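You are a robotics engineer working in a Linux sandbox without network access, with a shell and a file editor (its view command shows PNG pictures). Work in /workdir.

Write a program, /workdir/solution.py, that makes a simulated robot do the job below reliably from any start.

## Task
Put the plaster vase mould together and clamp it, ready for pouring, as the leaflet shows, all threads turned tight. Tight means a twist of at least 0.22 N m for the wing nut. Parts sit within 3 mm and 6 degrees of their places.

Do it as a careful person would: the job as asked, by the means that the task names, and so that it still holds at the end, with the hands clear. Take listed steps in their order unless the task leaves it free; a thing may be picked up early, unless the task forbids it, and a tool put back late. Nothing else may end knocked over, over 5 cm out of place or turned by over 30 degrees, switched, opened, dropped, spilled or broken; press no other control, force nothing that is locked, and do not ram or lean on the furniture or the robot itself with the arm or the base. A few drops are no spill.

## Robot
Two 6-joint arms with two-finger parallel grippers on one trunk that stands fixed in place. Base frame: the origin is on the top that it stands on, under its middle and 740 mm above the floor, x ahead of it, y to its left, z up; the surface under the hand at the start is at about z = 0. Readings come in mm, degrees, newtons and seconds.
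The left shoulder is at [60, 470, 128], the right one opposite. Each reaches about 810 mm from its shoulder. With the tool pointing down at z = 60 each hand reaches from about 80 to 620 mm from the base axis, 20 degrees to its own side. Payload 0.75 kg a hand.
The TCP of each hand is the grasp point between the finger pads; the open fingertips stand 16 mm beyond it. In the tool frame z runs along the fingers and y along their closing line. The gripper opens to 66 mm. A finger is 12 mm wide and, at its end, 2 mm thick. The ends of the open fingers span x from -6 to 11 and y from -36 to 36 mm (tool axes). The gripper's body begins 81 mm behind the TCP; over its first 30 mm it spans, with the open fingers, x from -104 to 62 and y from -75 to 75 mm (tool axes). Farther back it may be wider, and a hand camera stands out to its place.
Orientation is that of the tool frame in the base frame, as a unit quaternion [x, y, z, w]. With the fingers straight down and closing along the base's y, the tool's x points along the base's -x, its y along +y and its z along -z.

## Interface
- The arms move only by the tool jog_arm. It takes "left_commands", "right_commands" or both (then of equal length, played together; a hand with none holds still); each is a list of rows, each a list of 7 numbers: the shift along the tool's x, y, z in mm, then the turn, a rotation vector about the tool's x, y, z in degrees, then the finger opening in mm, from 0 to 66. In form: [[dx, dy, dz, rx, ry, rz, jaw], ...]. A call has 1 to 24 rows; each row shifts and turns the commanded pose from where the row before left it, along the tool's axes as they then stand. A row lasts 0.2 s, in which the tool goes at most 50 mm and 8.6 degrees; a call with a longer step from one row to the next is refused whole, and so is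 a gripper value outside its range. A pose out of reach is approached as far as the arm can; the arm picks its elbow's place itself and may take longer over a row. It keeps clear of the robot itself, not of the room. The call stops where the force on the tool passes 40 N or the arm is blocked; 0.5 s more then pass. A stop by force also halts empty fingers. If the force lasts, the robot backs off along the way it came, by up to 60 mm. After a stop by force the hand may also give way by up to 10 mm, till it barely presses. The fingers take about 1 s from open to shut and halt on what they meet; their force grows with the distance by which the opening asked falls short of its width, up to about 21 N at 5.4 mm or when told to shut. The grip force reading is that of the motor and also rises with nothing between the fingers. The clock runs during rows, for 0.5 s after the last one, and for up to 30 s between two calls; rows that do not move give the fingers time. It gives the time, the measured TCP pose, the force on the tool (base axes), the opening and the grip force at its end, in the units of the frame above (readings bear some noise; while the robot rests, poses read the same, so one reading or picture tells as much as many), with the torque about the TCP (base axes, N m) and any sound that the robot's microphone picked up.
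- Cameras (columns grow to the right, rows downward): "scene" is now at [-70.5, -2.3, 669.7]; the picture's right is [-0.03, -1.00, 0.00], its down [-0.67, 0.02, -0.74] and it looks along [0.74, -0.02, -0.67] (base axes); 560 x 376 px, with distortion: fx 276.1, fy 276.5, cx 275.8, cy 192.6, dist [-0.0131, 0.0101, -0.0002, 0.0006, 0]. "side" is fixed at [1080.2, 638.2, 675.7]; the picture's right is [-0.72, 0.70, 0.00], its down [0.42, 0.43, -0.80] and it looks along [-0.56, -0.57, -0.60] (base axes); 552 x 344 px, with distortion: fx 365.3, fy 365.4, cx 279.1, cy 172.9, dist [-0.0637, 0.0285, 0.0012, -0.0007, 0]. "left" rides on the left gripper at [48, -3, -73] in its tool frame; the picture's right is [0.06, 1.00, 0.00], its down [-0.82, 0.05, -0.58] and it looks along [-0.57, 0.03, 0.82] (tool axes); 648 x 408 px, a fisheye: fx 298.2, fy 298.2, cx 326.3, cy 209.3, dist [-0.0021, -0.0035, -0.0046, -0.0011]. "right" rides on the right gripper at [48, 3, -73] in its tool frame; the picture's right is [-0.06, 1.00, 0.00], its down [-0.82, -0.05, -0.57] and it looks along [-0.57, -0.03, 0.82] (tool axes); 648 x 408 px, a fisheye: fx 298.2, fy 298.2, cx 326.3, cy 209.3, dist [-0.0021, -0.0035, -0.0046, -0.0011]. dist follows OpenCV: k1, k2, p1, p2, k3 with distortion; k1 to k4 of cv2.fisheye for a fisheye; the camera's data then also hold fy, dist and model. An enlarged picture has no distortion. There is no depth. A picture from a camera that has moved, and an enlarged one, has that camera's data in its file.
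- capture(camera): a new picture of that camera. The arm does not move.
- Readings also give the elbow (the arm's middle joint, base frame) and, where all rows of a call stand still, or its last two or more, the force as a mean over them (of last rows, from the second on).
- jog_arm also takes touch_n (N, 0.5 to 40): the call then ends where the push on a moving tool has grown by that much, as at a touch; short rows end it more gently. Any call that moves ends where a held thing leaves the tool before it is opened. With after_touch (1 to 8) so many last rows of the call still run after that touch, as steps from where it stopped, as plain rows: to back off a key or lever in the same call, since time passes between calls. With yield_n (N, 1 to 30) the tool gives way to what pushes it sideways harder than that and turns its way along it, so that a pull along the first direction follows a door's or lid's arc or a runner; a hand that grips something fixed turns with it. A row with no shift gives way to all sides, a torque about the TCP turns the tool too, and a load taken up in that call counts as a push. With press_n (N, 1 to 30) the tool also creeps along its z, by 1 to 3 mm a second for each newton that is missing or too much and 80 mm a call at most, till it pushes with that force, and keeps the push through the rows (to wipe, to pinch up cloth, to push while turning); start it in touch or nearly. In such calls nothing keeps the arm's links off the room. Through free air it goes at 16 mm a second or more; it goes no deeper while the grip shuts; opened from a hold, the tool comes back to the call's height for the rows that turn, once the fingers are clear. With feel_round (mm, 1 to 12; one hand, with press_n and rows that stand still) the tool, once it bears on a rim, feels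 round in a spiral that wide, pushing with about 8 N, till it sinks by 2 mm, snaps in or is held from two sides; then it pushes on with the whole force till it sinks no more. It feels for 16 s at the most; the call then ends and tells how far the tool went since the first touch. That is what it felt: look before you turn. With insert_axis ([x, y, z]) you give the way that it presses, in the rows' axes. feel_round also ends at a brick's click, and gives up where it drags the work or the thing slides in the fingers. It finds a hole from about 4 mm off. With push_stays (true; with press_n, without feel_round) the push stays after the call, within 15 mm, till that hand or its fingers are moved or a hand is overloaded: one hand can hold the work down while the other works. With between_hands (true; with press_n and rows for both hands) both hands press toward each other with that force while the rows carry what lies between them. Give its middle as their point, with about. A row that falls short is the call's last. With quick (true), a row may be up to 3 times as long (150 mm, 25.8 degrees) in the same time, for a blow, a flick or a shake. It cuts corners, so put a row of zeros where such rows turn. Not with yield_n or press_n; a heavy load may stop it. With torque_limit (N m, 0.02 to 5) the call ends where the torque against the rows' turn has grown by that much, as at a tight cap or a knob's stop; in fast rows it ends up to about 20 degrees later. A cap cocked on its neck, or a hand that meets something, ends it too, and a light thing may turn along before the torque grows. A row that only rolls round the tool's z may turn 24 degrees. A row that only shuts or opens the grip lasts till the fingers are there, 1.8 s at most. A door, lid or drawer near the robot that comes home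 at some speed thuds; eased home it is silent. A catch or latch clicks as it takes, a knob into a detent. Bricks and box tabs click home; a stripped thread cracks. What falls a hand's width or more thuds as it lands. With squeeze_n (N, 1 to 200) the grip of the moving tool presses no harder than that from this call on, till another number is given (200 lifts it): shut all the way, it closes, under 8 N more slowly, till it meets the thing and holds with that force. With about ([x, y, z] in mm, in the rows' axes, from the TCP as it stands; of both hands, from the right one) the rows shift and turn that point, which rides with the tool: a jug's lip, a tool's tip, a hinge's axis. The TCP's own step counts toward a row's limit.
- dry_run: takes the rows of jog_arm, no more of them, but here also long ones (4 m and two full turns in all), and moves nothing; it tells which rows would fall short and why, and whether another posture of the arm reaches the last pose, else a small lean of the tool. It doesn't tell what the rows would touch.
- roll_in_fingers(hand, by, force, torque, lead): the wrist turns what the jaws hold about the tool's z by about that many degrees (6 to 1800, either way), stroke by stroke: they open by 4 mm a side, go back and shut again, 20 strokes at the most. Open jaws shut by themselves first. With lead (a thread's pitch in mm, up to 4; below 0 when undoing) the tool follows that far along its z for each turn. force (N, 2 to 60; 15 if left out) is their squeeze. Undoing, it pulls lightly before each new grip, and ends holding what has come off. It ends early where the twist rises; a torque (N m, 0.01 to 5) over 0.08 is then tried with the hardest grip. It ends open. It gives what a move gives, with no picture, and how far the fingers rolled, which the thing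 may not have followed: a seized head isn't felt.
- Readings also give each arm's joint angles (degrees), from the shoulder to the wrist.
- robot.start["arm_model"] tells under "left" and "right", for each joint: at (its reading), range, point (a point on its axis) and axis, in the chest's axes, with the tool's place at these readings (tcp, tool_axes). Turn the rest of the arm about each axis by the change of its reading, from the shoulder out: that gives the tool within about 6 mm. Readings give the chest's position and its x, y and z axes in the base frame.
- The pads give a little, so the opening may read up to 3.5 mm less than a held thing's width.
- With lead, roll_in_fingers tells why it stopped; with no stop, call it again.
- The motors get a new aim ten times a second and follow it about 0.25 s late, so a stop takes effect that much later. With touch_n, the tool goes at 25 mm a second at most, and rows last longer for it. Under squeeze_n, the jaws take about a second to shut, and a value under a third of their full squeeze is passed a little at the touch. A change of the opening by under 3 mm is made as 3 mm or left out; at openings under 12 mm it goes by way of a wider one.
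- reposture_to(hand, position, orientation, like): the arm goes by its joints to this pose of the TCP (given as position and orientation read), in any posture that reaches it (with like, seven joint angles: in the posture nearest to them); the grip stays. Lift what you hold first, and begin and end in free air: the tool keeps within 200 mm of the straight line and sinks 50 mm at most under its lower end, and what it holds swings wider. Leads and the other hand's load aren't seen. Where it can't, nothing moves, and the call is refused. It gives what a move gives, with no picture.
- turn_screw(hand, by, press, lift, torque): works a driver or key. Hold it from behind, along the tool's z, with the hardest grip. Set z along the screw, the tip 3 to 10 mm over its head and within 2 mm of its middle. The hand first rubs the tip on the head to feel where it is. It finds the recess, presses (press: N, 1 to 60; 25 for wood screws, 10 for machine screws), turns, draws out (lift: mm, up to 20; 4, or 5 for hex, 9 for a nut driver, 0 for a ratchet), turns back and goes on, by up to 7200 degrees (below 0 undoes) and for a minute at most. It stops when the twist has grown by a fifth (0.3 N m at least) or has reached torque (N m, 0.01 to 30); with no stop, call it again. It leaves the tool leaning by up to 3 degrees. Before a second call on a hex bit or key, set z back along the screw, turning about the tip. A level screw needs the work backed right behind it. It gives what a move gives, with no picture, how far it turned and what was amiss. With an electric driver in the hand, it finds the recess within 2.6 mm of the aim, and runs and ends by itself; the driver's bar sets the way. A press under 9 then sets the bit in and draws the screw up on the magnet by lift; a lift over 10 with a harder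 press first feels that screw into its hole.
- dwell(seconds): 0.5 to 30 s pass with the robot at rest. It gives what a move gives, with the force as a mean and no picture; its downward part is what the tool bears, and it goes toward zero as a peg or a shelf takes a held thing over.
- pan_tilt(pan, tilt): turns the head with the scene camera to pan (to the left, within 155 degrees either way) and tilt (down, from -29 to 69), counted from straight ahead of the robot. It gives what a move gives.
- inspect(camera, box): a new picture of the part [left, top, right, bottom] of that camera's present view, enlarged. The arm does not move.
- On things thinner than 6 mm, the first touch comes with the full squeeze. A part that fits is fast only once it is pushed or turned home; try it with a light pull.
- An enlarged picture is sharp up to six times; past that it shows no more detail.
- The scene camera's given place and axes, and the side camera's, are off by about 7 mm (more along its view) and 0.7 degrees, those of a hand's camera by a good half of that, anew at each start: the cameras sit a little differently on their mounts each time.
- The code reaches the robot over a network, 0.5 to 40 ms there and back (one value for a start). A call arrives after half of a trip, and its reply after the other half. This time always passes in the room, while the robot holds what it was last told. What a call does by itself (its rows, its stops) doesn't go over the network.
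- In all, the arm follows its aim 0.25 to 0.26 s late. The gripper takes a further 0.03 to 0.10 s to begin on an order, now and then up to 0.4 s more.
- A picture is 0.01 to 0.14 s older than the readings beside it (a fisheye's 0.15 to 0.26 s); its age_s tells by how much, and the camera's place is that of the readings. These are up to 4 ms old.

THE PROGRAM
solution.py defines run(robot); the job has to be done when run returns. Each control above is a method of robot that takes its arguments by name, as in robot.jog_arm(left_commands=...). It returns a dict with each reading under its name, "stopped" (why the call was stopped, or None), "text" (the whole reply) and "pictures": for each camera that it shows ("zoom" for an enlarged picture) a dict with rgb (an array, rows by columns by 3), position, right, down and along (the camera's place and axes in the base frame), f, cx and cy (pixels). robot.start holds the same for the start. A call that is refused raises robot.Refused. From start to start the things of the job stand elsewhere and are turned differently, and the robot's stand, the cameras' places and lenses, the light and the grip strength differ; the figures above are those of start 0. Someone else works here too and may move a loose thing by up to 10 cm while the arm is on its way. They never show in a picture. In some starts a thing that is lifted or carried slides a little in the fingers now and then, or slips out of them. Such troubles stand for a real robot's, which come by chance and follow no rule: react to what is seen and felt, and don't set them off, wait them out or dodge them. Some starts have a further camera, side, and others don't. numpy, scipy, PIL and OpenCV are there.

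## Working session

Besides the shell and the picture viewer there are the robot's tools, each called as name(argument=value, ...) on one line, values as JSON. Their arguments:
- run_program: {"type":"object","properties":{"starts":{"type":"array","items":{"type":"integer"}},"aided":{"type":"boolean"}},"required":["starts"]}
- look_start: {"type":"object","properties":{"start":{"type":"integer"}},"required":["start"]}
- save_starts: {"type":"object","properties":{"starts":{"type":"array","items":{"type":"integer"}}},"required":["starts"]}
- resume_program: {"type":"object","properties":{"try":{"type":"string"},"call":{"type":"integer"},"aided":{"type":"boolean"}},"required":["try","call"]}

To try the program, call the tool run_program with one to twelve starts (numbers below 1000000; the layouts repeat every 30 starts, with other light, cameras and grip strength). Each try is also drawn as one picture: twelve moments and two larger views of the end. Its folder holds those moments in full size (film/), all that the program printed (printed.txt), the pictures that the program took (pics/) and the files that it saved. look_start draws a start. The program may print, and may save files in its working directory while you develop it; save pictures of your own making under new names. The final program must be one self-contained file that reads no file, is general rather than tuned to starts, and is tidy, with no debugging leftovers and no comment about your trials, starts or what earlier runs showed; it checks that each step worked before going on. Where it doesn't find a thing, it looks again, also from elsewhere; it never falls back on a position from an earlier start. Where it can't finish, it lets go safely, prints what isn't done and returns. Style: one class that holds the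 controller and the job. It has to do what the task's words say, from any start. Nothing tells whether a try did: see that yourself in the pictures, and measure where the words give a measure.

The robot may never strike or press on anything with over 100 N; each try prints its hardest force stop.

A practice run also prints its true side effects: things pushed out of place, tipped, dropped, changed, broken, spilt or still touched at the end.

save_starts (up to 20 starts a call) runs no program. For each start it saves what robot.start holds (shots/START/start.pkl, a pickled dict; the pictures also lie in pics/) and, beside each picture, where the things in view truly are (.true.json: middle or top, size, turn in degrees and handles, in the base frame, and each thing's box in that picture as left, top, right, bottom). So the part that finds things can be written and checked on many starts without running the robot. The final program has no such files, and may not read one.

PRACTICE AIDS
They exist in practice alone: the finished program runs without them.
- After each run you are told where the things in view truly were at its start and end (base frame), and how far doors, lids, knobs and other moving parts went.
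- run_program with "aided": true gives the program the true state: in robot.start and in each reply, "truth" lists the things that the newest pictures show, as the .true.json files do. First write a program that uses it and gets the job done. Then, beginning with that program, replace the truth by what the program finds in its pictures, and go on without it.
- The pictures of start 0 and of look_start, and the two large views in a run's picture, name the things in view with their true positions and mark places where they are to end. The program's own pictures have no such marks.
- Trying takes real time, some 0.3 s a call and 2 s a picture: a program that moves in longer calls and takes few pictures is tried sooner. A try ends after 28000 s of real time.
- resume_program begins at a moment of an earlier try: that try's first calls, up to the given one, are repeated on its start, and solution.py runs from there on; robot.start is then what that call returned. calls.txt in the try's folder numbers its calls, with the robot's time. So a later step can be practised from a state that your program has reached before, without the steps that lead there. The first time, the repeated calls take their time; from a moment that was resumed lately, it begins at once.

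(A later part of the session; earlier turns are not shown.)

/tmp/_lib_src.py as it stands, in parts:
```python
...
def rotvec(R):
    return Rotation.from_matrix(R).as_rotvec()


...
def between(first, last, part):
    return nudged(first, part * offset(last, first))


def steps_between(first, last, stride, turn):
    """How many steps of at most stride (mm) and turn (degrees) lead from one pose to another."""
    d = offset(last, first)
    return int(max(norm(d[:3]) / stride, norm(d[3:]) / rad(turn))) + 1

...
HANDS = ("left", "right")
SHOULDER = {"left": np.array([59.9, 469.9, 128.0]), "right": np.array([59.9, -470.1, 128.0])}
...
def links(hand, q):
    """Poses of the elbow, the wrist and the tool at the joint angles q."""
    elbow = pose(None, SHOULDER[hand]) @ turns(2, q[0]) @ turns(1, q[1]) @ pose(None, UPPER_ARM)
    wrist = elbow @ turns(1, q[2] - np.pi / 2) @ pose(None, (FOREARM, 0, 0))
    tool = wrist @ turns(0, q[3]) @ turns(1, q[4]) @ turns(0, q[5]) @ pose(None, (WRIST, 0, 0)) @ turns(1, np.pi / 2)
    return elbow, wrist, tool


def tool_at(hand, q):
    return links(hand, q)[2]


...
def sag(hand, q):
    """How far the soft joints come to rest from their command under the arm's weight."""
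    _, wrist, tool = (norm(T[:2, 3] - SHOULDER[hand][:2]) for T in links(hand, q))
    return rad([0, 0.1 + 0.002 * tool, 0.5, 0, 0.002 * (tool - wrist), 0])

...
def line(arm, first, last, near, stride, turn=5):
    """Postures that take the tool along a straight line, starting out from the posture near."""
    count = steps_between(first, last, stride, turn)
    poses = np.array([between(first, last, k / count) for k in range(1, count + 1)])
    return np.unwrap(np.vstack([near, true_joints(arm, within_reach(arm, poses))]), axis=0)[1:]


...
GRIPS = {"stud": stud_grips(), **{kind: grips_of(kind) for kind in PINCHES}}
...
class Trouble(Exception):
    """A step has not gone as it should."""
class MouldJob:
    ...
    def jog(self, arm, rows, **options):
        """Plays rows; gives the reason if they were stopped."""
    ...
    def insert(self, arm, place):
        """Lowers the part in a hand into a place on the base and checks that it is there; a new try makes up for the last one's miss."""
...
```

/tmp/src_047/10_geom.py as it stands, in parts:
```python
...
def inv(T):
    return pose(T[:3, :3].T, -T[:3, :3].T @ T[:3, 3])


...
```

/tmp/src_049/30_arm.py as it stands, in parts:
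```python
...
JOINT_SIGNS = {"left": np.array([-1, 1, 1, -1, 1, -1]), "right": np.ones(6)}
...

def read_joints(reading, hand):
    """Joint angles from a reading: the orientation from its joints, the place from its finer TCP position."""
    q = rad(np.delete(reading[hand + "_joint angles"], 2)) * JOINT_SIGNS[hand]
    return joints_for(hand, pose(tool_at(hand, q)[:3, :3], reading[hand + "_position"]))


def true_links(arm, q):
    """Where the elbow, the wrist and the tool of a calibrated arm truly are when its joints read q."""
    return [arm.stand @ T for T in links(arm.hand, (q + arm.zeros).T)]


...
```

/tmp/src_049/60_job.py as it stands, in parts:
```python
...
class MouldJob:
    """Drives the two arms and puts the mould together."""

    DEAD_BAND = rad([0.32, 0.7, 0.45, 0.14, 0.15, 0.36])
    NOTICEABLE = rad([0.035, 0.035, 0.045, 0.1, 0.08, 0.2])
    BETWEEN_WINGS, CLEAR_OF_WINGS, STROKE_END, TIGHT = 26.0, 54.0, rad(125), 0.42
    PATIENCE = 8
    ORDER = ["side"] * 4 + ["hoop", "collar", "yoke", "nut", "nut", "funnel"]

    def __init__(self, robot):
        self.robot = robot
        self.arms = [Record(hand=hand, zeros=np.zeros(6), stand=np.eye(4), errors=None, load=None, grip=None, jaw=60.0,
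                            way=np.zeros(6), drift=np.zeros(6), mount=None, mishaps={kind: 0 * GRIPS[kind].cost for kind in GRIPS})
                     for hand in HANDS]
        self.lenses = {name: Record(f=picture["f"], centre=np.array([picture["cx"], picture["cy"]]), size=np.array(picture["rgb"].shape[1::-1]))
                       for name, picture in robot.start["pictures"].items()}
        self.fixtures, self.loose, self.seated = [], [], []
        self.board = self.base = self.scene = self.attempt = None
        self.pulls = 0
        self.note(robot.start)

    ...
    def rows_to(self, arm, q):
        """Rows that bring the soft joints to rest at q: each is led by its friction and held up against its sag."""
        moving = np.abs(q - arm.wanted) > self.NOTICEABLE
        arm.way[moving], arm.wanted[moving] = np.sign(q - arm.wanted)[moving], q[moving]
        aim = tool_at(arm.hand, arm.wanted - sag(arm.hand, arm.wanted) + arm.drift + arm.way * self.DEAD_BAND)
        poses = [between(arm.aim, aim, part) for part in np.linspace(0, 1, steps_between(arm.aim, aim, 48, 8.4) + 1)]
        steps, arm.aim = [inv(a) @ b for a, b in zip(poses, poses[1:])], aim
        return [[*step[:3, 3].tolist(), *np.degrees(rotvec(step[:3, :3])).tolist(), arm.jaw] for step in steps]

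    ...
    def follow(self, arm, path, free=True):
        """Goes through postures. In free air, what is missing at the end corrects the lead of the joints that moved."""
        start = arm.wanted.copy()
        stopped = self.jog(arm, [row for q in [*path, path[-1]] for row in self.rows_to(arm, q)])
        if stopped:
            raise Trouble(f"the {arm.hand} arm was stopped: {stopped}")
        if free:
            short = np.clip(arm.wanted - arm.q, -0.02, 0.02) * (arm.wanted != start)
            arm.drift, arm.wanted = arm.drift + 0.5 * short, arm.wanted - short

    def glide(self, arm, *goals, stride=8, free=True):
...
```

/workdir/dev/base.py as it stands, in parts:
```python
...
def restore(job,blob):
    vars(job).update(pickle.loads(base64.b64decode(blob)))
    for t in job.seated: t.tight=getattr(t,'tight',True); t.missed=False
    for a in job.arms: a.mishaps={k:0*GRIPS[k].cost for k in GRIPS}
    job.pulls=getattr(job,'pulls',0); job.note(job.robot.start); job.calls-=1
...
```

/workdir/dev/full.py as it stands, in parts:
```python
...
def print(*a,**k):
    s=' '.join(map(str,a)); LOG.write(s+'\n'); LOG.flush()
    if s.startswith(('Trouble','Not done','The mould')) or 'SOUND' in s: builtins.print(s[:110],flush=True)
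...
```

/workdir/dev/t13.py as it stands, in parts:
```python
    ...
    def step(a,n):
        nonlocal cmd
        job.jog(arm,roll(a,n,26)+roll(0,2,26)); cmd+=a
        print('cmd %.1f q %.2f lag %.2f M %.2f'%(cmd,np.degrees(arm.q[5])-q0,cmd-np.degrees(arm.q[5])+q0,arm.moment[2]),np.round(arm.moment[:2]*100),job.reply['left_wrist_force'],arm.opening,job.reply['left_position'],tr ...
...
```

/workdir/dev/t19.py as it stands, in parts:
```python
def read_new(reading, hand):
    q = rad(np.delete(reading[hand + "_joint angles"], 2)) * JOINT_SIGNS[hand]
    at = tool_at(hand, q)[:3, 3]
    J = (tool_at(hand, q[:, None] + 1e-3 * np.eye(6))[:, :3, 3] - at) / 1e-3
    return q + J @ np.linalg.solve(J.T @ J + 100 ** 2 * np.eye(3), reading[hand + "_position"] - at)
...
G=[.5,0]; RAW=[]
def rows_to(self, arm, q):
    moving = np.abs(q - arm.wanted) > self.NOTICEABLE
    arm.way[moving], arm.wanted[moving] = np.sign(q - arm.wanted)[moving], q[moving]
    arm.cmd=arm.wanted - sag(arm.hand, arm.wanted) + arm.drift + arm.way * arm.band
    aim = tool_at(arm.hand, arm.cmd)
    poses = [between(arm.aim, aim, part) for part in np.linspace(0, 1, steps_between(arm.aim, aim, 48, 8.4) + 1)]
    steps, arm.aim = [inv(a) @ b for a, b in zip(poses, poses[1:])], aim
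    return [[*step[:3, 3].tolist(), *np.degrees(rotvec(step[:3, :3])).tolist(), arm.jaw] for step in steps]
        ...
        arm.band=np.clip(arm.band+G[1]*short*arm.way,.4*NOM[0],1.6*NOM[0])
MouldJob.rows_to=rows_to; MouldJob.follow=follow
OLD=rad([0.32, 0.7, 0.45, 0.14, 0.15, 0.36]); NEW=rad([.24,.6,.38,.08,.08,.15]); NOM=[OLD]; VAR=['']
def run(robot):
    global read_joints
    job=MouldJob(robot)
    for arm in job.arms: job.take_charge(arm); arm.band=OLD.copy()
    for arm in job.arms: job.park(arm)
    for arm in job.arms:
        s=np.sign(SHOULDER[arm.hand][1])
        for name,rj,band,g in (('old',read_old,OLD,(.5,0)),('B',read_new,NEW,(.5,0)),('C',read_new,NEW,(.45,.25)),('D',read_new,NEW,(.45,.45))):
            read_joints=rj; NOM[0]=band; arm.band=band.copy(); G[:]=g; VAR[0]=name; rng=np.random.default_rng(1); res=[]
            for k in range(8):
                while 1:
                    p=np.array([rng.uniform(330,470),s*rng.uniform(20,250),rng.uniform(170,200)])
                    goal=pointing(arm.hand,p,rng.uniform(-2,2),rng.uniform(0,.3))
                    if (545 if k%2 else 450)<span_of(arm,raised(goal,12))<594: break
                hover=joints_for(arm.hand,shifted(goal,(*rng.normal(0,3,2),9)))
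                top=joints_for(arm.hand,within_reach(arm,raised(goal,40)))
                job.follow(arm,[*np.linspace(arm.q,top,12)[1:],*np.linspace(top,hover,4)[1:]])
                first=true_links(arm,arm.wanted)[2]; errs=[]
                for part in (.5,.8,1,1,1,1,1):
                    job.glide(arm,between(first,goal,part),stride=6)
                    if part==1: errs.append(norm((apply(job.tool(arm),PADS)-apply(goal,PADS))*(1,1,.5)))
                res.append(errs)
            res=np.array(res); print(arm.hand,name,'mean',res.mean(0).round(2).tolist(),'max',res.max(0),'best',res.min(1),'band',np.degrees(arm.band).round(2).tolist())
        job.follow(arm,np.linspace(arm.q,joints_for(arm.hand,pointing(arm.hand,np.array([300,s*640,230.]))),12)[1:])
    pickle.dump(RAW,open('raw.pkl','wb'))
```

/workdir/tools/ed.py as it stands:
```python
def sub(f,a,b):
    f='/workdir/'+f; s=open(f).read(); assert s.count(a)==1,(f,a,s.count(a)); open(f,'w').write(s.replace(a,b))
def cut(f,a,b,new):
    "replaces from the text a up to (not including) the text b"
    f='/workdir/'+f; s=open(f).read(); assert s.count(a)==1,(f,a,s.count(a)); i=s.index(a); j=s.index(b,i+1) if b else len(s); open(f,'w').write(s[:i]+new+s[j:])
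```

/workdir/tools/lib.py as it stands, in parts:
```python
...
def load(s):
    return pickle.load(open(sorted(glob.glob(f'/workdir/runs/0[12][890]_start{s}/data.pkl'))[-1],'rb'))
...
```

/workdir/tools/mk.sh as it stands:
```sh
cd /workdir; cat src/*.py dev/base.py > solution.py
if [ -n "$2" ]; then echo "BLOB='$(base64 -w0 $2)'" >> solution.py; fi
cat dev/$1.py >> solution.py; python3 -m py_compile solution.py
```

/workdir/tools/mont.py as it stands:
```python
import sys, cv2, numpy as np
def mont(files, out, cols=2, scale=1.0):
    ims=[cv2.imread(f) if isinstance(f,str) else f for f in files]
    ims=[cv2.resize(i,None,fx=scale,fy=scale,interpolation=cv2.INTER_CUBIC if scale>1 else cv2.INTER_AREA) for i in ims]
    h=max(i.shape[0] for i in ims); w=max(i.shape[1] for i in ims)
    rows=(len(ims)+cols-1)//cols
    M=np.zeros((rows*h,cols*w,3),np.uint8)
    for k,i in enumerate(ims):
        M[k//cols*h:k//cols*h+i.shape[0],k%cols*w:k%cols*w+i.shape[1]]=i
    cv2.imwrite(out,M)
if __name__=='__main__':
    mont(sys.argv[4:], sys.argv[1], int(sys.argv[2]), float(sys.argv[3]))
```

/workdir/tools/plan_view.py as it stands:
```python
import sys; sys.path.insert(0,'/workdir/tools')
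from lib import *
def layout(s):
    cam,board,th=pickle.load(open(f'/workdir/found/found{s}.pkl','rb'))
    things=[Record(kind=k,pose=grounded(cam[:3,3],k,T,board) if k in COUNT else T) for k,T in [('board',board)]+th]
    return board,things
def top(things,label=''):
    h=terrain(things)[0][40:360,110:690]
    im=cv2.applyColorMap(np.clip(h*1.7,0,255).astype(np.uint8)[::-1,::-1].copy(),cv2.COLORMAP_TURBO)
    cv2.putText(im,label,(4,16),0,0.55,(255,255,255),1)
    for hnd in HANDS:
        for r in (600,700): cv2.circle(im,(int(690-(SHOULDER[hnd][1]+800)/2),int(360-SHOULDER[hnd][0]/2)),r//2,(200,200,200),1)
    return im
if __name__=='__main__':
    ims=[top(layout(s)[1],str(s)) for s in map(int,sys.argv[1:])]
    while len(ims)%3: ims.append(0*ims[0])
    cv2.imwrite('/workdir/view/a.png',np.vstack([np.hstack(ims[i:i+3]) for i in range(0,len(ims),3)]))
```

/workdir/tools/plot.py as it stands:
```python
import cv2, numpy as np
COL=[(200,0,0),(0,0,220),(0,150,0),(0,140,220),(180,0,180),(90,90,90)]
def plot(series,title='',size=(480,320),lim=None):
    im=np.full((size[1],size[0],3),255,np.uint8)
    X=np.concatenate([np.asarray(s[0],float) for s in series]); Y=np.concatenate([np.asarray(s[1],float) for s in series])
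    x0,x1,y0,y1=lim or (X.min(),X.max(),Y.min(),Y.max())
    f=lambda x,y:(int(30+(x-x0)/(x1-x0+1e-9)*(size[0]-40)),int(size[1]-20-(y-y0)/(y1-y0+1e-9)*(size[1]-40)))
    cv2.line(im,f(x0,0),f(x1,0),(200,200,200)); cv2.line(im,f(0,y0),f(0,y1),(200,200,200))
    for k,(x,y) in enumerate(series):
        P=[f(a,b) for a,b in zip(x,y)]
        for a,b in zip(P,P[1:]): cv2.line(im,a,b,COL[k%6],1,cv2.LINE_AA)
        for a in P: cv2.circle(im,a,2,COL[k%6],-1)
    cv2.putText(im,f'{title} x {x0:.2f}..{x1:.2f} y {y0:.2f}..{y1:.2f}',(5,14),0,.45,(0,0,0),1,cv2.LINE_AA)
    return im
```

run_program(starts=[41,54])

```text
start 41: the program ran to its end; ended at 702 s after 533 calls; force stops 0; side effects: none; picture: runs/051_start41/film.png
truly, at the start (base frame, mm): mould base middle [594.0, 38.0, 80.0], turned 90.0 degrees; plaster mould side middle [534.0, -170.0, 50.0], turned 173.0 degrees; plaster mould side middle [452.0, -325.0, 50.0], turned 19.0 degrees; plaster mould side middle [619.0, -261.0, 50.0], turned -177.0 degrees; plaster mould side middle [338.0, -288.0, 50.0], turned 120.0 degrees; mould hoop middle [532.0, 263.0, 20.0], turned 90.0 degrees; plaster mould collar middle [585.0, 415.0, 21.0], turned -45.0 degrees; wooden yoke middle [332.0, 332.0, 29.0], turned 90.0 degrees; slip funnel middle [454.0, 382.0, 40.0], turned 178.0 degrees; wing nut middle [412.0, 497.0, 9.0], turned -111.0 degrees; wing nut middle [327.0, 169.0, 20.0], turned 165.0 degrees; vase mould leaflet middle [170.0, 53.0, 133.0], turned 91.0 degrees; mould ware board middle [457.0, 62.0, 16.0], turned 90.0 degrees
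truly, at the end (base frame, mm): mould base middle [594.0, 38.0, 80.0], turned 90.0 degrees; plaster mould side middle [534.0, -170.0, 50.0], turned 173.0 degrees; plaster mould side middle [452.0, -325.0, 50.0], turned 19.0 degrees; plaster mould side middle [619.0, -261.0, 50.0], turned -177.0 degrees; plaster mould side middle [338.0, -288.0, 50.0], turned 120.0 degrees; mould hoop middle [532.0, 263.0, 20.0], turned 90.0 degrees; plaster mould collar middle [585.0, 415.0, 21.0], turned -45.0 degrees; wooden yoke middle [332.0, 332.0, 29.0], turned 90.0 degrees; slip funnel middle [454.0, 382.0, 40.0], turned 178.0 degrees; wing nut middle [412.0, 497.0, 9.0], turned -111.0 degrees; wing nut middle [327.0, 169.0, 20.0], turned 165.0 degrees
left old mean [1.05, 1.32, 1.51, 1.54, 1.7] max [2.1 3.1 2.7 3.2 2.5] best [0.5 0.3 0.7 1.6 0.6 0.8 0.5 0.7] band [0.32, 0.7, 0.45, 0.14, 0.15, 0.36]
left B mean [1.1, 0.96, 1.09, 1.19, 1.28] max [2.3 1.4 2.  1.8 2. ] best [0.2 0.5 1.1 0.6 1.2 0.6 1.  0.5] band [0.24, 0.6, 0.38, 0.08, 0.08, 0.15]
left C mean [1.27, 1.04, 0.92, 0.86, 1.2] max [1.9 1.8 1.7 1.8 2.8] best [0.4 0.4 0.3 0.6 0.5 0.6 0.3 1.7] band [0.31, 0.67, 0.61, 0.12, 0.13, 0.24]
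left D mean [0.88, 1.07, 1.08, 0.99, 1.14] max [1.7 2.  2.  2.1 2.2] best [0.4 0.3 0.2 0.6 0.5 0.5 0.4 1. ] band [0.36, 0.76, 0.44, 0.12, 0.03, 0.2]
right old mean [1.25, 1.36, 1.54, 1.31, 1.54] max [2.4 2.6 3.  2.  2.1] best [1.  1.1 0.7 0.8 0.8 0.4 0.5 0.9] band [0.32, 0.7, 0.45, 0.14, 0.15, 0.36]
right B mean [0.75, 0.94, 1.08, 1.21, 1.28] max [1.6 1.8 1.8 1.9 2.5] best [0.6 0.3 0.5 0.8 1.6 0.3 0.4 0.5] band [0.24, 0.6, 0.38, 0.08, 0.08, 0.15]
right C mean [0.83, 0.97, 0.97, 1.09, 1.29] max [1.2 1.5 1.8 2.  2.5] best [0.3 0.6 0.5 0.9 1.  0.6 0.6 0.5] band [0.25, 0.68, 0.32, 0.08, 0.03, 0.22]
right D mean [0.84, 1.01, 1.14, 1.0, 1.46] max [1.6 1.7 2.3 1.7 3.6] best [0.7 0.4 0.2 0.7 0.4 0.2 0.4 0.3] band [0.16, 0.77, 0.38, 0.03, 0.13, 0.06]

start 54: the program ran to its end; ended at 724 s after 535 calls; force stops 0; side effects: none; picture: runs/051_start54/film.png
truly, at the start (base frame, mm): mould base middle [398.0, -213.0, 81.0], turned 97.0 degrees; plaster mould side middle [541.0, -169.0, 50.0], turned -105.0 degrees; plaster mould side middle [611.0, -359.0, 50.0], turned -40.0 degrees; plaster mould side middle [441.0, -372.0, 50.0], turned 98.0 degrees; plaster mould side middle [614.0, -78.0, 50.0], turned 43.0 degrees; mould hoop middle [575.0, 226.0, 20.0], turned -169.0 degrees; plaster mould collar middle [530.0, 369.0, 21.0], turned -9.0 degrees; wooden yoke middle [327.0, 238.0, 29.0], turned 91.0 degrees; slip funnel middle [411.0, 314.0, 41.0], turned 91.0 degrees; wing nut middle [420.0, 217.0, 21.0], turned 159.0 degrees; wing nut middle [592.0, 40.0, 21.0], turned -149.0 degrees; vase mould leaflet middle [164.0, -36.0, 133.0], turned 89.0 degrees; mould ware board middle [457.0, -30.0, 16.0], turned 91.0 degrees
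truly, at the end (base frame, mm): mould base middle [398.0, -213.0, 81.0], turned 97.0 degrees; plaster mould side middle [541.0, -169.0, 50.0], turned -105.0 degrees; plaster mould side middle [611.0, -359.0, 50.0], turned -40.0 degrees; plaster mould side middle [441.0, -372.0, 50.0], turned 98.0 degrees; plaster mould side middle [614.0, -78.0, 50.0], turned 43.0 degrees; mould hoop middle [575.0, 226.0, 20.0], turned -169.0 degrees; plaster mould collar middle [530.0, 369.0, 21.0], turned -9.0 degrees; wooden yoke middle [327.0, 238.0, 29.0], turned 91.0 degrees; slip funnel middle [411.0, 314.0, 41.0], turned 91.0 degrees; wing nut middle [420.0, 217.0, 21.0], turned 159.0 degrees; wing nut middle [592.0, 40.0, 21.0], turned -149.0 degrees
left old mean [0.78, 1.1, 1.44, 1.49, 1.63] max [1.9 2.3 3.1 2.8 2.6] best [1.3 0.5 1.2 0.3 0.4 0.5 0.3 0.4] band [0.32, 0.7, 0.45, 0.14, 0.15, 0.36]
left B mean [0.79, 1.17, 1.34, 1.54, 1.32] max [1.4 2.2 2.2 3.1 1.8] best [0.3 0.2 1.  0.8 0.8 0.5 0.5 1.1] band [0.24, 0.6, 0.38, 0.08, 0.08, 0.15]
left C mean [0.72, 0.84, 0.94, 1.22, 1.35] max [2.2 1.7 1.9 2.5 2.9] best [0.3 0.5 0.2 0.1 0.8 0.1 0.1 1.1] band [0.25, 0.68, 0.48, 0.07, 0.13, 0.24]
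left D mean [1.36, 0.96, 0.63, 0.83, 0.91] max [2.5 2.  0.9 1.3 2.2] best [0.3 0.7 0.4 0.5 0.6 0.9 0.4 0.6] band [0.25, 0.66, 0.44, 0.03, 0.06, 0.2]
right old mean [1.05, 1.23, 0.99, 1.42, 1.66] max [1.6 1.8 1.7 2.  3.3] best [0.4 0.6 0.7 0.6 0.3 0.9 0.8 1.2] band [0.32, 0.7, 0.45, 0.14, 0.15, 0.36]
right B mean [1.33, 1.4, 1.29, 1.27, 1.2] max [4.2 3.7 3.9 3.9 3.7] best [0.2 0.9 0.5 1.2 0.2 0.6 3.7 0.7] band [0.24, 0.6, 0.38, 0.08, 0.08, 0.15]
right C mean [1.07, 1.24, 1.17, 1.15, 1.49] max [2.2 1.6 2.  1.7 2.4] best [0.7 0.4 0.6 1.1 0.2 1.3 0.5 0.7] band [0.28, 0.63, 0.46, 0.13, 0.04, 0.23]
right D mean [0.96, 1.2, 1.5, 1.35, 1.52] max [2.5 1.9 3.2 2.2 3.4] best [0.5 0.9 0.4 0.7 1.1 0.6 0.8 0.6] band [0.34, 0.79, 0.47, 0.11, 0.13, 0.21]
```

```bash
cd /workdir && cat > /tmp/a.py <<'E'
import sys; sys.path.insert(0,'tools')
from lib import *
from plot import plot
ims=[]
def scatter(series,title,lim,size=(420,330)):
    im=np.full((size[1],size[0],3),255,np.uint8); x0,x1,y0,y1=lim
    f=lambda x,y:(int((x-x0)/(x1-x0)*size[0]),int(size[1]-(y-y0)/(y1-y0)*size[1]))
    for g in np.arange(-3,3,.2):
        cv2.line(im,f(x0,g),f(x1,g),(225,225,225) if abs(g)>.01 else (0,0,0)); cv2.line(im,f(g,y0),f(g,y1),(225,225,225) if abs(g)>.01 else (0,0,0))
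    for (x,y),c in zip(series,[(200,0,0),(0,0,220),(0,150,0),(0,140,220)]):
        for a,b in zip(x,y): cv2.circle(im,f(a,b),2,c,-1)
    cv2.putText(im,title,(5,14),0,.45,(0,0,0),1,cv2.LINE_AA); return im
R=pickle.load(open('runs/051_start41/raw.pkl','rb'))
for j in range(6):
    S=[]
    for hand in HANDS:
        X=[];Y=[]
        for a,b in zip(R,R[1:]):
            if a[0]==hand==b[0] and b[7]<=2:
                X.append(np.degrees(b[3]+sag(hand,b[6])-a[6])[j]); Y.append(np.degrees(b[6]-a[6])[j])
        S.append((X,Y))
    w=1.4 if j in (1,2) else .8
    ims.append(scatter(S,f'j{j} move vs deflection, grid 0.2',(-w,w,-.8,.8)))
cv2.imwrite('view/a.png',np.vstack([np.hstack(ims[:3]),np.hstack(ims[3:])]))
E
python3 /tmp/a.py
```

```text
(no output)
```

View /workdir/view/a.png

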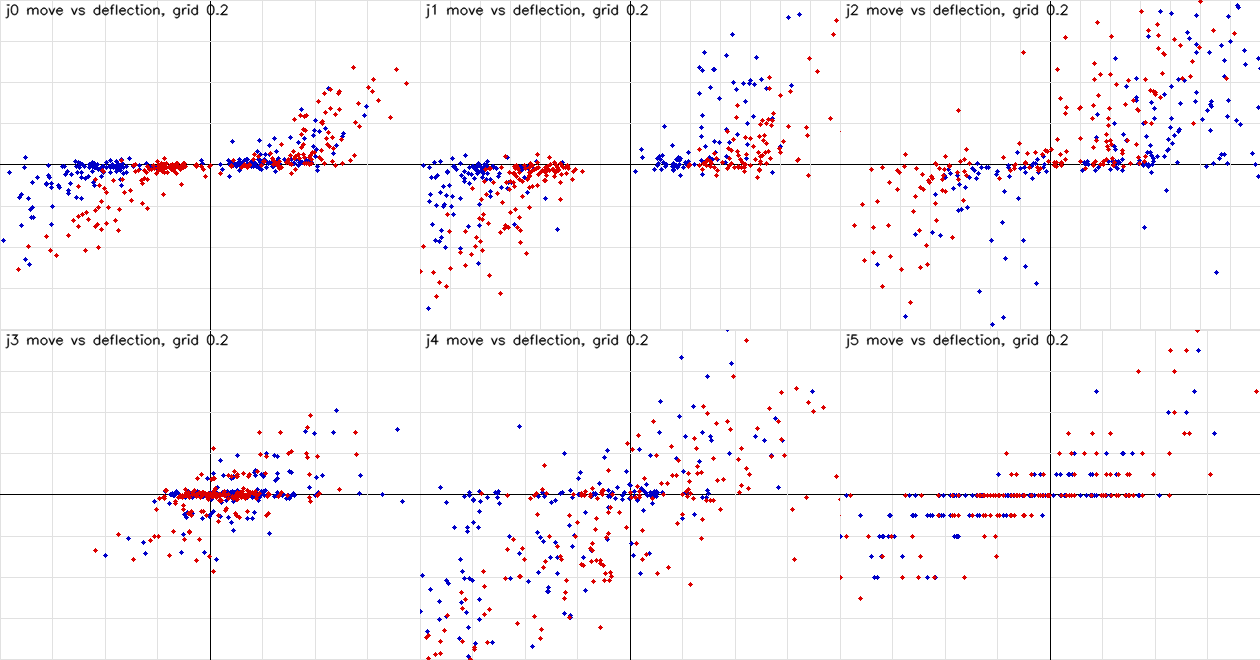

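```bash
cd /workdir && cat > /tmp/a.py <<'E'
import sys; sys.path.insert(0,'tools')
from lib import *
from plot import plot
R=pickle.load(open('runs/051_start41/raw.pkl','rb'))
R=[r for r in R if r[0]=='left' and r[1] in('C','D')]
idx=[i for i,r in enumerate(R) if r[7]>10]
ims=[]
for i in idx[:6]:
    seq=R[i:i+8]; ref=seq[-1][6]
    row=[]
    for j in (0,1,2,4):
        c=[np.degrees(r[3]+sag('left',r[6])-ref)[j] for r in seq[1:]]; q=[np.degrees(r[6]-ref)[j] for r in seq[1:]]; w=[np.degrees(r[4]-ref)[j] for r in seq[1:]]
        row.append(plot([(range(7),c),(range(7),q),(range(7),w)],f'j{j} span {norm(links("left",ref)[1][:3,3]-SHOULDER["left"]):.0f}',(330,170),(0,6,-1.2,1.2) if j in(1,2) else (0,6,-.6,.6)))
    ims.append(np.hstack(row))
cv2.imwrite('view/a.png',np.vstack(ims))
E
python3 /tmp/a.py
```

```text
(no output)
```

View /workdir/view/a.png

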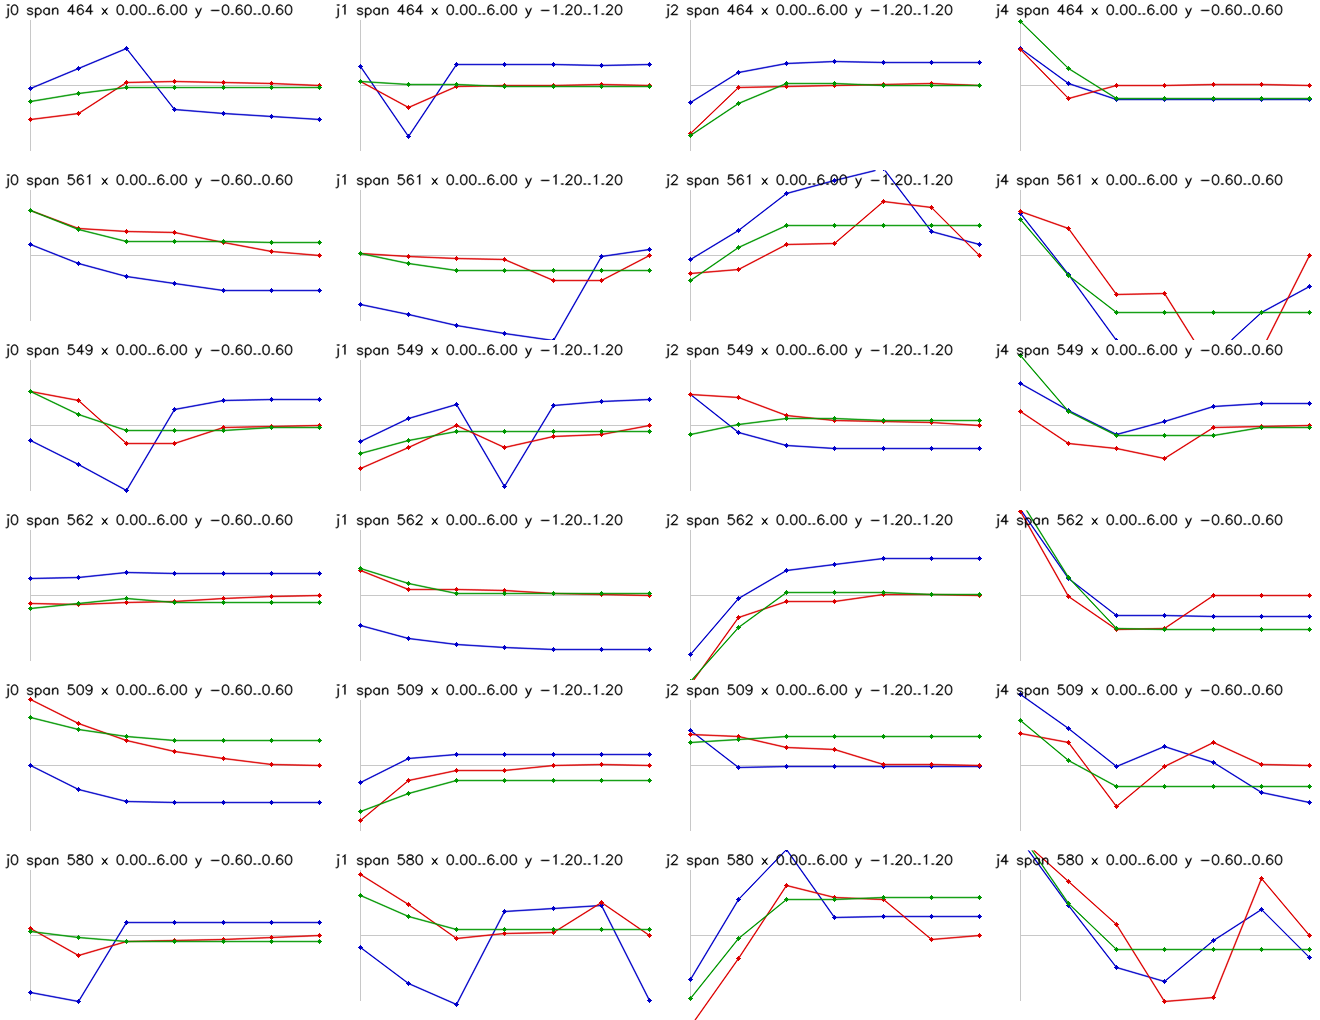

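```bash
cd /workdir && python3 - <<'E'
s=open('dev/t19.py').read()
a=s.index('def rows_to'); b=s.index('MouldJob.rows_to=')
s=s[:a]+'''def rows_to(self, arm, q, k=1):
    moving = np.abs(q - arm.wanted) > self.NOTICEABLE
    arm.way[moving], arm.wanted[moving] = np.sign(q - arm.wanted)[moving], q[moving]
    arm.cmd=arm.wanted - sag(arm.hand, arm.wanted) + arm.drift + k*arm.way * arm.band
    aim = tool_at(arm.hand, arm.cmd)
    poses = [between(arm.aim, aim, part) for part in np.linspace(0, 1, steps_between(arm.aim, aim, 48, 8.4) + 1)]
    steps, arm.aim = [inv(a) @ b for a, b in zip(poses, poses[1:])], aim
    return [[*step[:3, 3].tolist(), *np.degrees(rotvec(step[:3, :3])).tolist(), arm.jaw] for step in steps]
def follow(self, arm, path, free=True):
    start = arm.wanted.copy(); q0=arm.q.copy(); v=VAR[0]
    rows=[row for q in [*path, path[-1]] for row in self.rows_to(arm, q)]
    moved=arm.wanted!=start
    if v in 'FH':
        rows+=self.rows_to(arm,path[-1])*1
        rows+=self.rows_to(arm,path[-1],0 if v=='F' else .5)
        if v=='F': arm.way[:]=0*arm.way
    if v=='G' and len(path)<3:
        arm.way[arm.way==0]=1; moved[:]=True
        for i,k in enumerate(np.linspace(1.25,.55,8)): rows+=self.rows_to(arm,path[-1],k*(-1)**(i+1))+self.rows_to(arm,path[-1],k*(-1)**(i+1))
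        rows+=self.rows_to(arm,path[-1],0); arm.way[:]=0
    way=np.sign(arm.wanted-start) if v=='F' else arm.way
    stopped = self.jog(arm, rows)
    if stopped: raise Trouble(stopped)
    RAW.append((arm.hand,VAR[0],q0,arm.cmd.copy(),arm.wanted.copy(),arm.way.copy(),read_new(self.reply,arm.hand),len(path)))
    if free:
        short = np.clip(arm.wanted - arm.q, -0.02, 0.02)
        arm.wanted=arm.wanted-short
        short*=moved
        arm.drift = arm.drift + G[0] * short
        arm.band=np.clip(arm.band+G[1]*short*way,.4*NOM[0],1.6*NOM[0])
'''+s[b:]
s=s.replace("(('old',read_old,OLD,(.5,0)),('B',read_new,NEW,(.5,0)),('C',read_new,NEW,(.45,.25)),('D',read_new,NEW,(.45,.45)))","(('E',read_new,NEW,(.4,.25)),('F',read_new,NEW,(.4,.25)),('H',read_new,NEW,(.4,.25)),('G',read_new,NEW,(.7,0)))")
open('dev/t19.py','w').write(s)
E
sh tools/mk.sh t19
```

```text
(no output)
```

run_program(starts=[41])

```text
start 41: the program ran to its end; ended at 1193 s after 535 calls; force stops 0; side effects: none; picture: runs/052_start41/film.png
truly, at the start (base frame, mm): mould base middle [594.0, 38.0, 80.0], turned 90.0 degrees; plaster mould side middle [534.0, -170.0, 50.0], turned 173.0 degrees; plaster mould side middle [452.0, -325.0, 50.0], turned 19.0 degrees; plaster mould side middle [619.0, -261.0, 50.0], turned -177.0 degrees; plaster mould side middle [338.0, -288.0, 50.0], turned 120.0 degrees; mould hoop middle [532.0, 263.0, 20.0], turned 90.0 degrees; plaster mould collar middle [585.0, 415.0, 21.0], turned -45.0 degrees; wooden yoke middle [332.0, 332.0, 29.0], turned 90.0 degrees; slip funnel middle [454.0, 382.0, 40.0], turned 178.0 degrees; wing nut middle [412.0, 497.0, 9.0], turned -111.0 degrees; wing nut middle [327.0, 169.0, 20.0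], turned 165.0 degrees; vase mould leaflet middle [170.0, 53.0, 133.0], turned 91.0 degrees; mould ware board middle [457.0, 62.0, 16.0], turned 90.0 degrees
truly, at the end (base frame, mm): mould base middle [594.0, 38.0, 80.0], turned 90.0 degrees; plaster mould side middle [534.0, -170.0, 50.0], turned 173.0 degrees; plaster mould side middle [452.0, -325.0, 50.0], turned 19.0 degrees; plaster mould side middle [619.0, -261.0, 50.0], turned -177.0 degrees; plaster mould side middle [338.0, -288.0, 50.0], turned 120.0 degrees; mould hoop middle [532.0, 263.0, 20.0], turned 90.0 degrees; plaster mould collar middle [585.0, 415.0, 21.0], turned -45.0 degrees; wooden yoke middle [332.0, 332.0, 29.0], turned 90.0 degrees; slip funnel middle [454.0, 382.0, 40.0], turned 178.0 degrees; wing nut middle [412.0, 497.0, 9.0], turned -111.0 degrees; wing nut middle [327.0, 169.0, 20.0], turned 165.0 degrees
left E mean [0.99, 0.88, 0.73, 0.84, 0.69] max [1.7 1.6 1.7 1.4 1.1] best [0.2 0.5 0.5 0.5 0.8 0.2 0.2 0.3] band [0.34, 0.69, 0.42, 0.08, 0.1, 0.21]
left F mean [1.15, 1.14, 1.12, 0.88, 1.1] max [1.5 1.9 2.1 2.  1.7] best [0.3 0.7 1.  0.3 0.6 1.  0.4 0.2] band [0.36, 0.66, 0.56, 0.12, 0.12, 0.24]
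left H mean [1.22, 1.28, 1.27, 0.85, 1.17] max [2.4 2.3 2.8 1.4 2.6] best [0.5 0.4 0.6 0.7 0.5 0.5 0.7 0.8] band [0.34, 0.66, 0.27, 0.11, 0.05, 0.22]
left G mean [1.49, 1.5, 1.42, 1.06, 1.59] max [2.2 3.5 2.4 2.  2. ] best [0.4 1.2 0.5 0.4 1.1 1.1 0.8 0.5] band [0.24, 0.6, 0.38, 0.08, 0.08, 0.15]
right E mean [0.76, 0.72, 0.75, 0.78, 0.84] max [1.3 1.6 1.4 1.7 1.9] best [0.2 0.5 0.4 0.5 0.5 0.7 0.4 0.3] band [0.28, 0.6, 0.42, 0.08, 0.13, 0.21]
right F mean [1.22, 1.3, 1.27, 1.0, 0.66] max [2.4 1.7 2.  1.9 1.2] best [0.4 0.7 0.4 1.  0.3 0.4 0.5 0.4] band [0.22, 0.74, 0.4, 0.13, 0.13, 0.21]
right H mean [1.0, 1.16, 1.43, 0.99, 0.82] max [1.8 2.  3.5 1.7 1.4] best [0.6 0.5 0.7 0.7 0.6 0.7 0.3 0.3] band [0.24, 0.66, 0.15, 0.13, 0.04, 0.19]
right G mean [1.59, 1.37, 1.2, 1.3, 1.22] max [2.9 2.1 2.  3.  2.1] best [0.6 0.8 0.6 0.7 0.4 0.6 1.  0.9] band [0.24, 0.6, 0.38, 0.08, 0.08, 0.15]
```

```bash
cd /workdir && python3 - <<'E'
import sys; sys.path.insert(0,'tools')
from ed import *
cut('src/30_arm.py','def read_joints','def true_links','''def read_joints(reading, hand):
    """Joint angles from a reading, refined by its finer TCP position."""
    q = rad(np.delete(reading[hand + "_joint angles"], 2)) * JOINT_SIGNS[hand]
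    at = tool_at(hand, q)[:3, 3]
    J = (tool_at(hand, q[:, None] + 1e-3 * np.eye(6))[:, :3, 3] - at) / 1e-3
    return q + J @ np.linalg.solve(J.T @ J + 100 ** 2 * np.eye(3), reading[hand + "_position"] - at)


''')
sub('src/60_job.py','rad([0.32, 0.7, 0.45, 0.14, 0.15, 0.36])','rad([0.26, 0.62, 0.38, 0.08, 0.09, 0.18])')
sub('src/60_job.py','''way=np.zeros(6), drift=np.zeros(6), mount=None, mishaps={kind: 0 * GRIPS[kind].cost for kind in GRIPS})''','''way=np.zeros(6), drift=np.zeros(6), band=self.DEAD_BAND, mount=None,
                            mishaps={kind: 0 * GRIPS[kind].cost for kind in GRIPS})''')
sub('src/60_job.py','arm.way * self.DEAD_BAND)','arm.way * arm.band)')
sub('src/60_job.py','''            short = np.clip(arm.wanted - arm.q, -0.02, 0.02) * (arm.wanted != start)
            arm.drift, arm.wanted = arm.drift + 0.5 * short, arm.wanted - short
''','''            short, moved = np.clip(arm.wanted - arm.q, -0.02, 0.02), arm.wanted != start
            arm.wanted, arm.drift = arm.wanted - short, arm.drift + 0.4 * short * moved
            arm.band = np.clip(arm.band + 0.25 * short * moved * arm.way, 0.5 * self.DEAD_BAND, 1.5 * self.DEAD_BAND)
''')
E
sed -n '/def read_joints/,/def true_joints/p' src/30_arm.py; cat tools/ed.py; grep -n "settle" runs/049_start41/log.txt | head -40
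```

```text
def read_joints(reading, hand):
    """Joint angles from a reading, refined by its finer TCP position."""
    q = rad(np.delete(reading[hand + "_joint angles"], 2)) * JOINT_SIGNS[hand]
    at = tool_at(hand, q)[:3, 3]
    J = (tool_at(hand, q[:, None] + 1e-3 * np.eye(6))[:, :3, 3] - at) / 1e-3
    return q + J @ np.linalg.solve(J.T @ J + 100 ** 2 * np.eye(3), reading[hand + "_position"] - at)


def true_links(arm, q):
    """Where the elbow, the wrist and the tool of a calibrated arm truly are when its joints read q."""
    return [arm.stand @ T for T in links(arm.hand, (q + arm.zeros).T)]


def true_joints(arm, T):
def sub(f,a,b):
    f='/workdir/'+f; s=open(f).read(); assert s.count(a)==1,(f,a,s.count(a)); open(f,'w').write(s.replace(a,b))
def cut(f,a,b,new):
    "replaces from the text a up to (not including) the text b"
    f='/workdir/'+f; s=open(f).read(); assert s.count(a)==1,(f,a,s.count(a)); i=s.index(a); j=s.index(b,i+1) if b else len(s); open(f,'w').write(s[:i]+new+s[j:])
80:   settle 7 calls, left [-1.2  2.  -4.3]
95:   settle 7 calls, left [-3.  -2.9 -4. ]
115:   settle 7 calls, left [-2.2 -2.1 -3.3]
134:   settle 7 calls, left [-1.4  1.8  1.5]
152:   settle 3 calls, left [0.2 0.2 0. ]
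170:   settle 3 calls, left [0.1 0.5 0.2]
188:   settle 5 calls, left [ 0.2  0.1 -0.7]
206:   settle 7 calls, left [ 2.6 -1.9  0.5]
234:   settle 6 calls, left [-0.3  0.2  0.1]
260:   settle 7 calls, left [-2.6 -2.2 -0.4]
309:   settle 7 calls, left [0.3 0.1 2.7]
321:   settle 7 calls, left [-1.5  1.2 -1. ]
329:   settle 7 calls, left [-1.5  0.5 -0.5]
337:   settle 7 calls, left [-0.6  1.  -5.2]
378:   settle 7 calls, left [ 0.9  0.8 -0.4]
398:   settle 4 calls, left [ 0.1  0.1 -0.8]
```

```bash
cd /workdir && sed -i "s/    for a in job.arms: a.mishaps={k:0\*GRIPS\[k\].cost for k in GRIPS}/    for a in job.arms: a.mishaps={k:0*GRIPS[k].cost for k in GRIPS}; a.band=getattr(a,'band',MouldJob.DEAD_BAND)/" dev/base.py && grep -n "a.band" dev/base.py; cat tools/jobs.py; cat > /tmp/a.py <<'E'
import sys; sys.path.insert(0,'tools')
from lib import *
D=[]
for f in glob.glob('runs/049_*/cp_*.pkl'):
    j=pickle.load(open(f,'rb'))
    D+=[np.degrees(a.drift) for a in j['arms']]
D=np.array(D); print(D.mean(0),D.std(0),np.abs(D).max(0),np.percentile(np.abs(D),95,axis=0))
E
python3 /tmp/a.py; sed -n 296,345p runs/049_start41/log.txt | cut -c1-130
```

```text
51:    for a in job.arms: a.mishaps={k:0*GRIPS[k].cost for k in GRIPS}; a.band=getattr(a,'band',MouldJob.DEAD_BAND)
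import sys,re; sys.path.insert(0,'/workdir/tools')
from plan_view import *
def job(path):
    J=Record(**pickle.load(open(path,'rb'))); J.all=[*J.fixtures,*([J.base] if J.base else []),*J.seated,*J.loose]
    for a in J.arms: a.mishaps={k:0*GRIPS[k].cost for k in GRIPS}
    return J
[-0.04  0.16  0.02 -0.02  0.02  0.05] [0.31 0.51 0.68 0.37 0.4  0.33] [0.89 1.35 2.31 1.7  1.17 1.48] [0.67 0.99 1.54 0.87 0.95 0.64]
   v105 nut score 0.79 share 0.89 moved [ 3.1 -1.8  0.1 -0.4  1.4 -1.6]
   closed 12.0 21.0
   v106 nut score 0.93 share 0.36 moved [ 1.5 -0.  -0.1 -1.   3.2 -5.4]
   plan nut right cost 7.0 n2 lean 50/17 s0 w12 at [18.  7. 18.] from [555.  54.] t86 r15 to [ 309. -311.   16.] t27 1.2s
[1332] set_down right  
   v107 nut score 0.81 share 0.34 moved [-0.1 -0.1 -0.6  0.  -0.3  0.3]
   plan nut right cost 1.0 n1 lean 0/0 s0 w17 at [ 1.  0. 18.] from [ 310. -315.] t0 r0 to [369. -66. 146.] t0 0.2s
   v108 nut score 0.79 share 0.92 moved [ -0.2   5.    1.4  -0.8  -0.3 -13.1]
   closed 16.0 20.8
   v109 nut score 0.83 share 0.95 moved [ 0.8  0.4  1.9 -1.3 -1.1  0.3]
   plan nut right cost 0.9 n1 lean 1/2 s0 w17 at [ 1. -0. 17.] from [ 310. -311.] t3 r-1 to [369. -66. 146.] t0 0.0s
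   v110 nut score 0.79 share 0.92 moved [-0.3 -0.4 -0.4 -2.   0.7  1.2]
   v110 base score 0.90 share 0.09 moved [ 1.2  0.8 -0.6  0.2 -0.  -0.1]
   settle 7 calls, left [0.3 0.1 2.7]
   v111 nut score 0.80 share 0.92 moved [-0.4 -0.2 -0.1 -1.   0.4 -0. ]
   v111 base score 0.87 share 0.10 moved [ 1.   0.6 -0.6  0.1 -0.  -0.2]
   misfit 0.51 [-0.5 -1.2  0.2  0.3 -0.4  0.1]
   v112 nut score 0.27 share 0.89 moved [-2.   0.1  0.2 -0.1  6.6  7.1]
   v112 nut score 0.47 share 0.87 moved [ 0.5  1.3 -1.4 -0.4 -1.3  6.9]
   v112 nut score 0.71 share 0.85 moved [-0.8  1.8 -4.1  1.   1.   2.3]
   v112 base score 0.89 share 0.05 moved [ 0.7  1.3 -0.   0.   0.1 -0. ]
[1414] tighten nut
   v113 base score 0.87 share 0.05 moved [0.5 0.9 0.2 0.  0.1 0. ]
   v113 nut score 0.73 share 0.92 moved [-0.4  0.8 -0.4 -0.4  0.2 -9.1]
   on rod, left 7.6
   settle 7 calls, left [-1.5  1.2 -1. ]
   roll q -47 M 0.08 False
   roll q -71 M 0.10 False
   roll q -71 M 0.09 False
   roll q -71 M 0.08 False
   v114 base score 0.95 share 0.06 moved [ 0.3  1.2 -0.2  0.  -0.  -0.1]
   v114 nut score 0.85 share 0.92 moved [ -1.    1.3  -1.5  -1.3   0.2 -43.3]
   on rod, left 6.1
   settle 7 calls, left [-1.5  0.5 -0.5]
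   roll q -94 M 0.09 False
   roll q -71 M 0.09 False
   roll q -71 M 0.10 False
   roll q -71 M 0.10 False
   v115 base score 0.94 share 0.06 moved [ 0.2  1.1 -0.2  0.  -0.  -0.1]
   v115 nut score 0.85 share 0.91 moved [ -1.    1.1  -2.4  -1.1  -0.1 -84.2]
   on rod, left 3.7
   settle 7 calls, left [-0.6  1.  -5.2]
   roll q -99 M 0.06 False
   roll q -71 M 0.07 False
   roll q -71 M 0.05 False
   STOPPED stopped in row 20 (right hand): the torque grew by the amount asked; the commanded pose is now the measured one
   roll q 94 M -0.04 True
   roll q 97 M 0.32 False
   roll q 101 M 0.30 False
   roll q 105 M 0.21 False
```

```bash
cd /workdir && cat > /tmp/a.py <<'E'
import sys,re; sys.path.insert(0,'tools')
from lib import *
np.set_printoptions(precision=1)
for run in ('049_start41','049_start36'):
    log=open(f'runs/{run}/log.txt').read(); parts=re.split(r'CHECKPOINT (\d+) call \d+',log)
    for n,before in zip(parts[1::2],parts[0::2]):
        j=pickle.load(open(f'runs/{run}/cp_{n}.pkl','rb'))
        print(n,len(j['seated']),'stops',before.count('STOPPED'),*[np.degrees(a.drift) for a in j['arms']])
E
python3 /tmp/a.py
```

```text
1 1 stops 3 [-0.6  1.  -0.6  0.7  0.8 -0.5] [-0.4  0.6 -1.5 -0.2  0.8  0.3]
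2 2 stops 0 [-0.6  1.  -0.6  0.7  0.8 -0.5] [-0.6  0.8 -2.2 -0.4  1.2 -0.1]
3 3 stops 0 [-0.6  1.  -0.6  0.7  0.8 -0.5] [-0.5  1.1 -2.3 -0.1  1.2  0.2]
4 4 stops 0 [-0.6  1.  -0.6  0.7  0.8 -0.5] [-0.5  0.9 -2.1 -0.2  1.1  0.5]
5 5 stops 0 [ 0.2  0.9  0.  -0.6  0.3  0.6] [-0.1  0.5 -1.5 -0.2  1.   0.6]
6 6 stops 0 [-0.1  0.7  0.3 -0.3  0.  -0. ] [-0.1  0.5 -1.5 -0.2  1.   0.6]
7 7 stops 0 [-0.1  0.2  1.2 -0.1 -0.3  0. ] [-0.1  0.5 -1.5 -0.2  1.   0.6]
8 8 stops 1 [-0.1  0.5  1.1 -0.1 -0.2 -0.1] [-0.1  0.5 -1.5 -0.2  1.   0.6]
9 8 stops 1 [-0.3  0.7 -0.4  1.7 -0.1 -1.5] [-0.1  0.5 -1.5 -0.2  1.   0.6]
10 9 stops 2 [-0.1 -0.1  1.  -0.1 -0.5  0. ] [-0.2  0.5 -1.   0.1  0.3  0.6]
11 9 stops 1 [-0.1 -0.1  1.  -0.1 -0.5  0. ] [ 0.2  0.8  0.6 -0.2  0.1  0.7]
12 10 stops 0 [ 0.1 -0.4  1.  -0.5 -0.7  0.1] [ 0.5  0.5  0.5 -0.8  0.1  1.1]
1 0 stops 0 [ 0.1 -0.3  0.2  0.  -0.3 -0.1] [ 0.   0.3 -0.  -0.2 -0.1  0.3]
2 1 stops 1 [-0.1  0.   0.2 -0.1 -0.2  0. ] [ 0.3  1.3  0.3 -0.6 -0.1 -0.1]
3 2 stops 0 [-0.2 -0.9  0.9  0.2 -0.6 -0.2] [ 0.9  0.7 -0.2 -1.1  0.   0.5]
4 3 stops 0 [-0.1 -0.4  0.7  0.1 -0.5 -0.2] [ 0.3  0.8  0.5 -0.4 -0.2  0.2]
5 4 stops 0 [-0.1 -0.4  0.7  0.1 -0.5 -0.2] [ 0.3  0.8  0.5 -0.6 -0.1  0.3]
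6 5 stops 0 [-0.3 -0.6  1.1  0.3 -0.6 -0.1] [ 0.8  0.5 -0.  -1.   0.   0.6]
7 6 stops 0 [-0.2 -0.9  1.   0.1 -0.6 -0. ] [ 0.8  0.5 -0.  -1.   0.   0.6]
8 7 stops 0 [-0.2 -0.8  0.3 -0.2 -0.1  0. ] [ 0.8  0.5 -0.  -1.   0.   0.6]
9 8 stops 1 [-0.1 -0.4  0.5 -0.   0.1 -0.2] [ 0.8  0.5 -0.  -1.   0.   0.6]
10 9 stops 1 [-0.5  0.9  0.1  0.9  0.1 -0.7] [ 0.3  0.6  0.9 -0.3 -0.3  0.3]
11 10 stops 0 [ 0.5  1.3 -0.3 -0.3  0.2  0.6] [ 0.7  0.4  0.4 -0.8  0.2  0.9]
```

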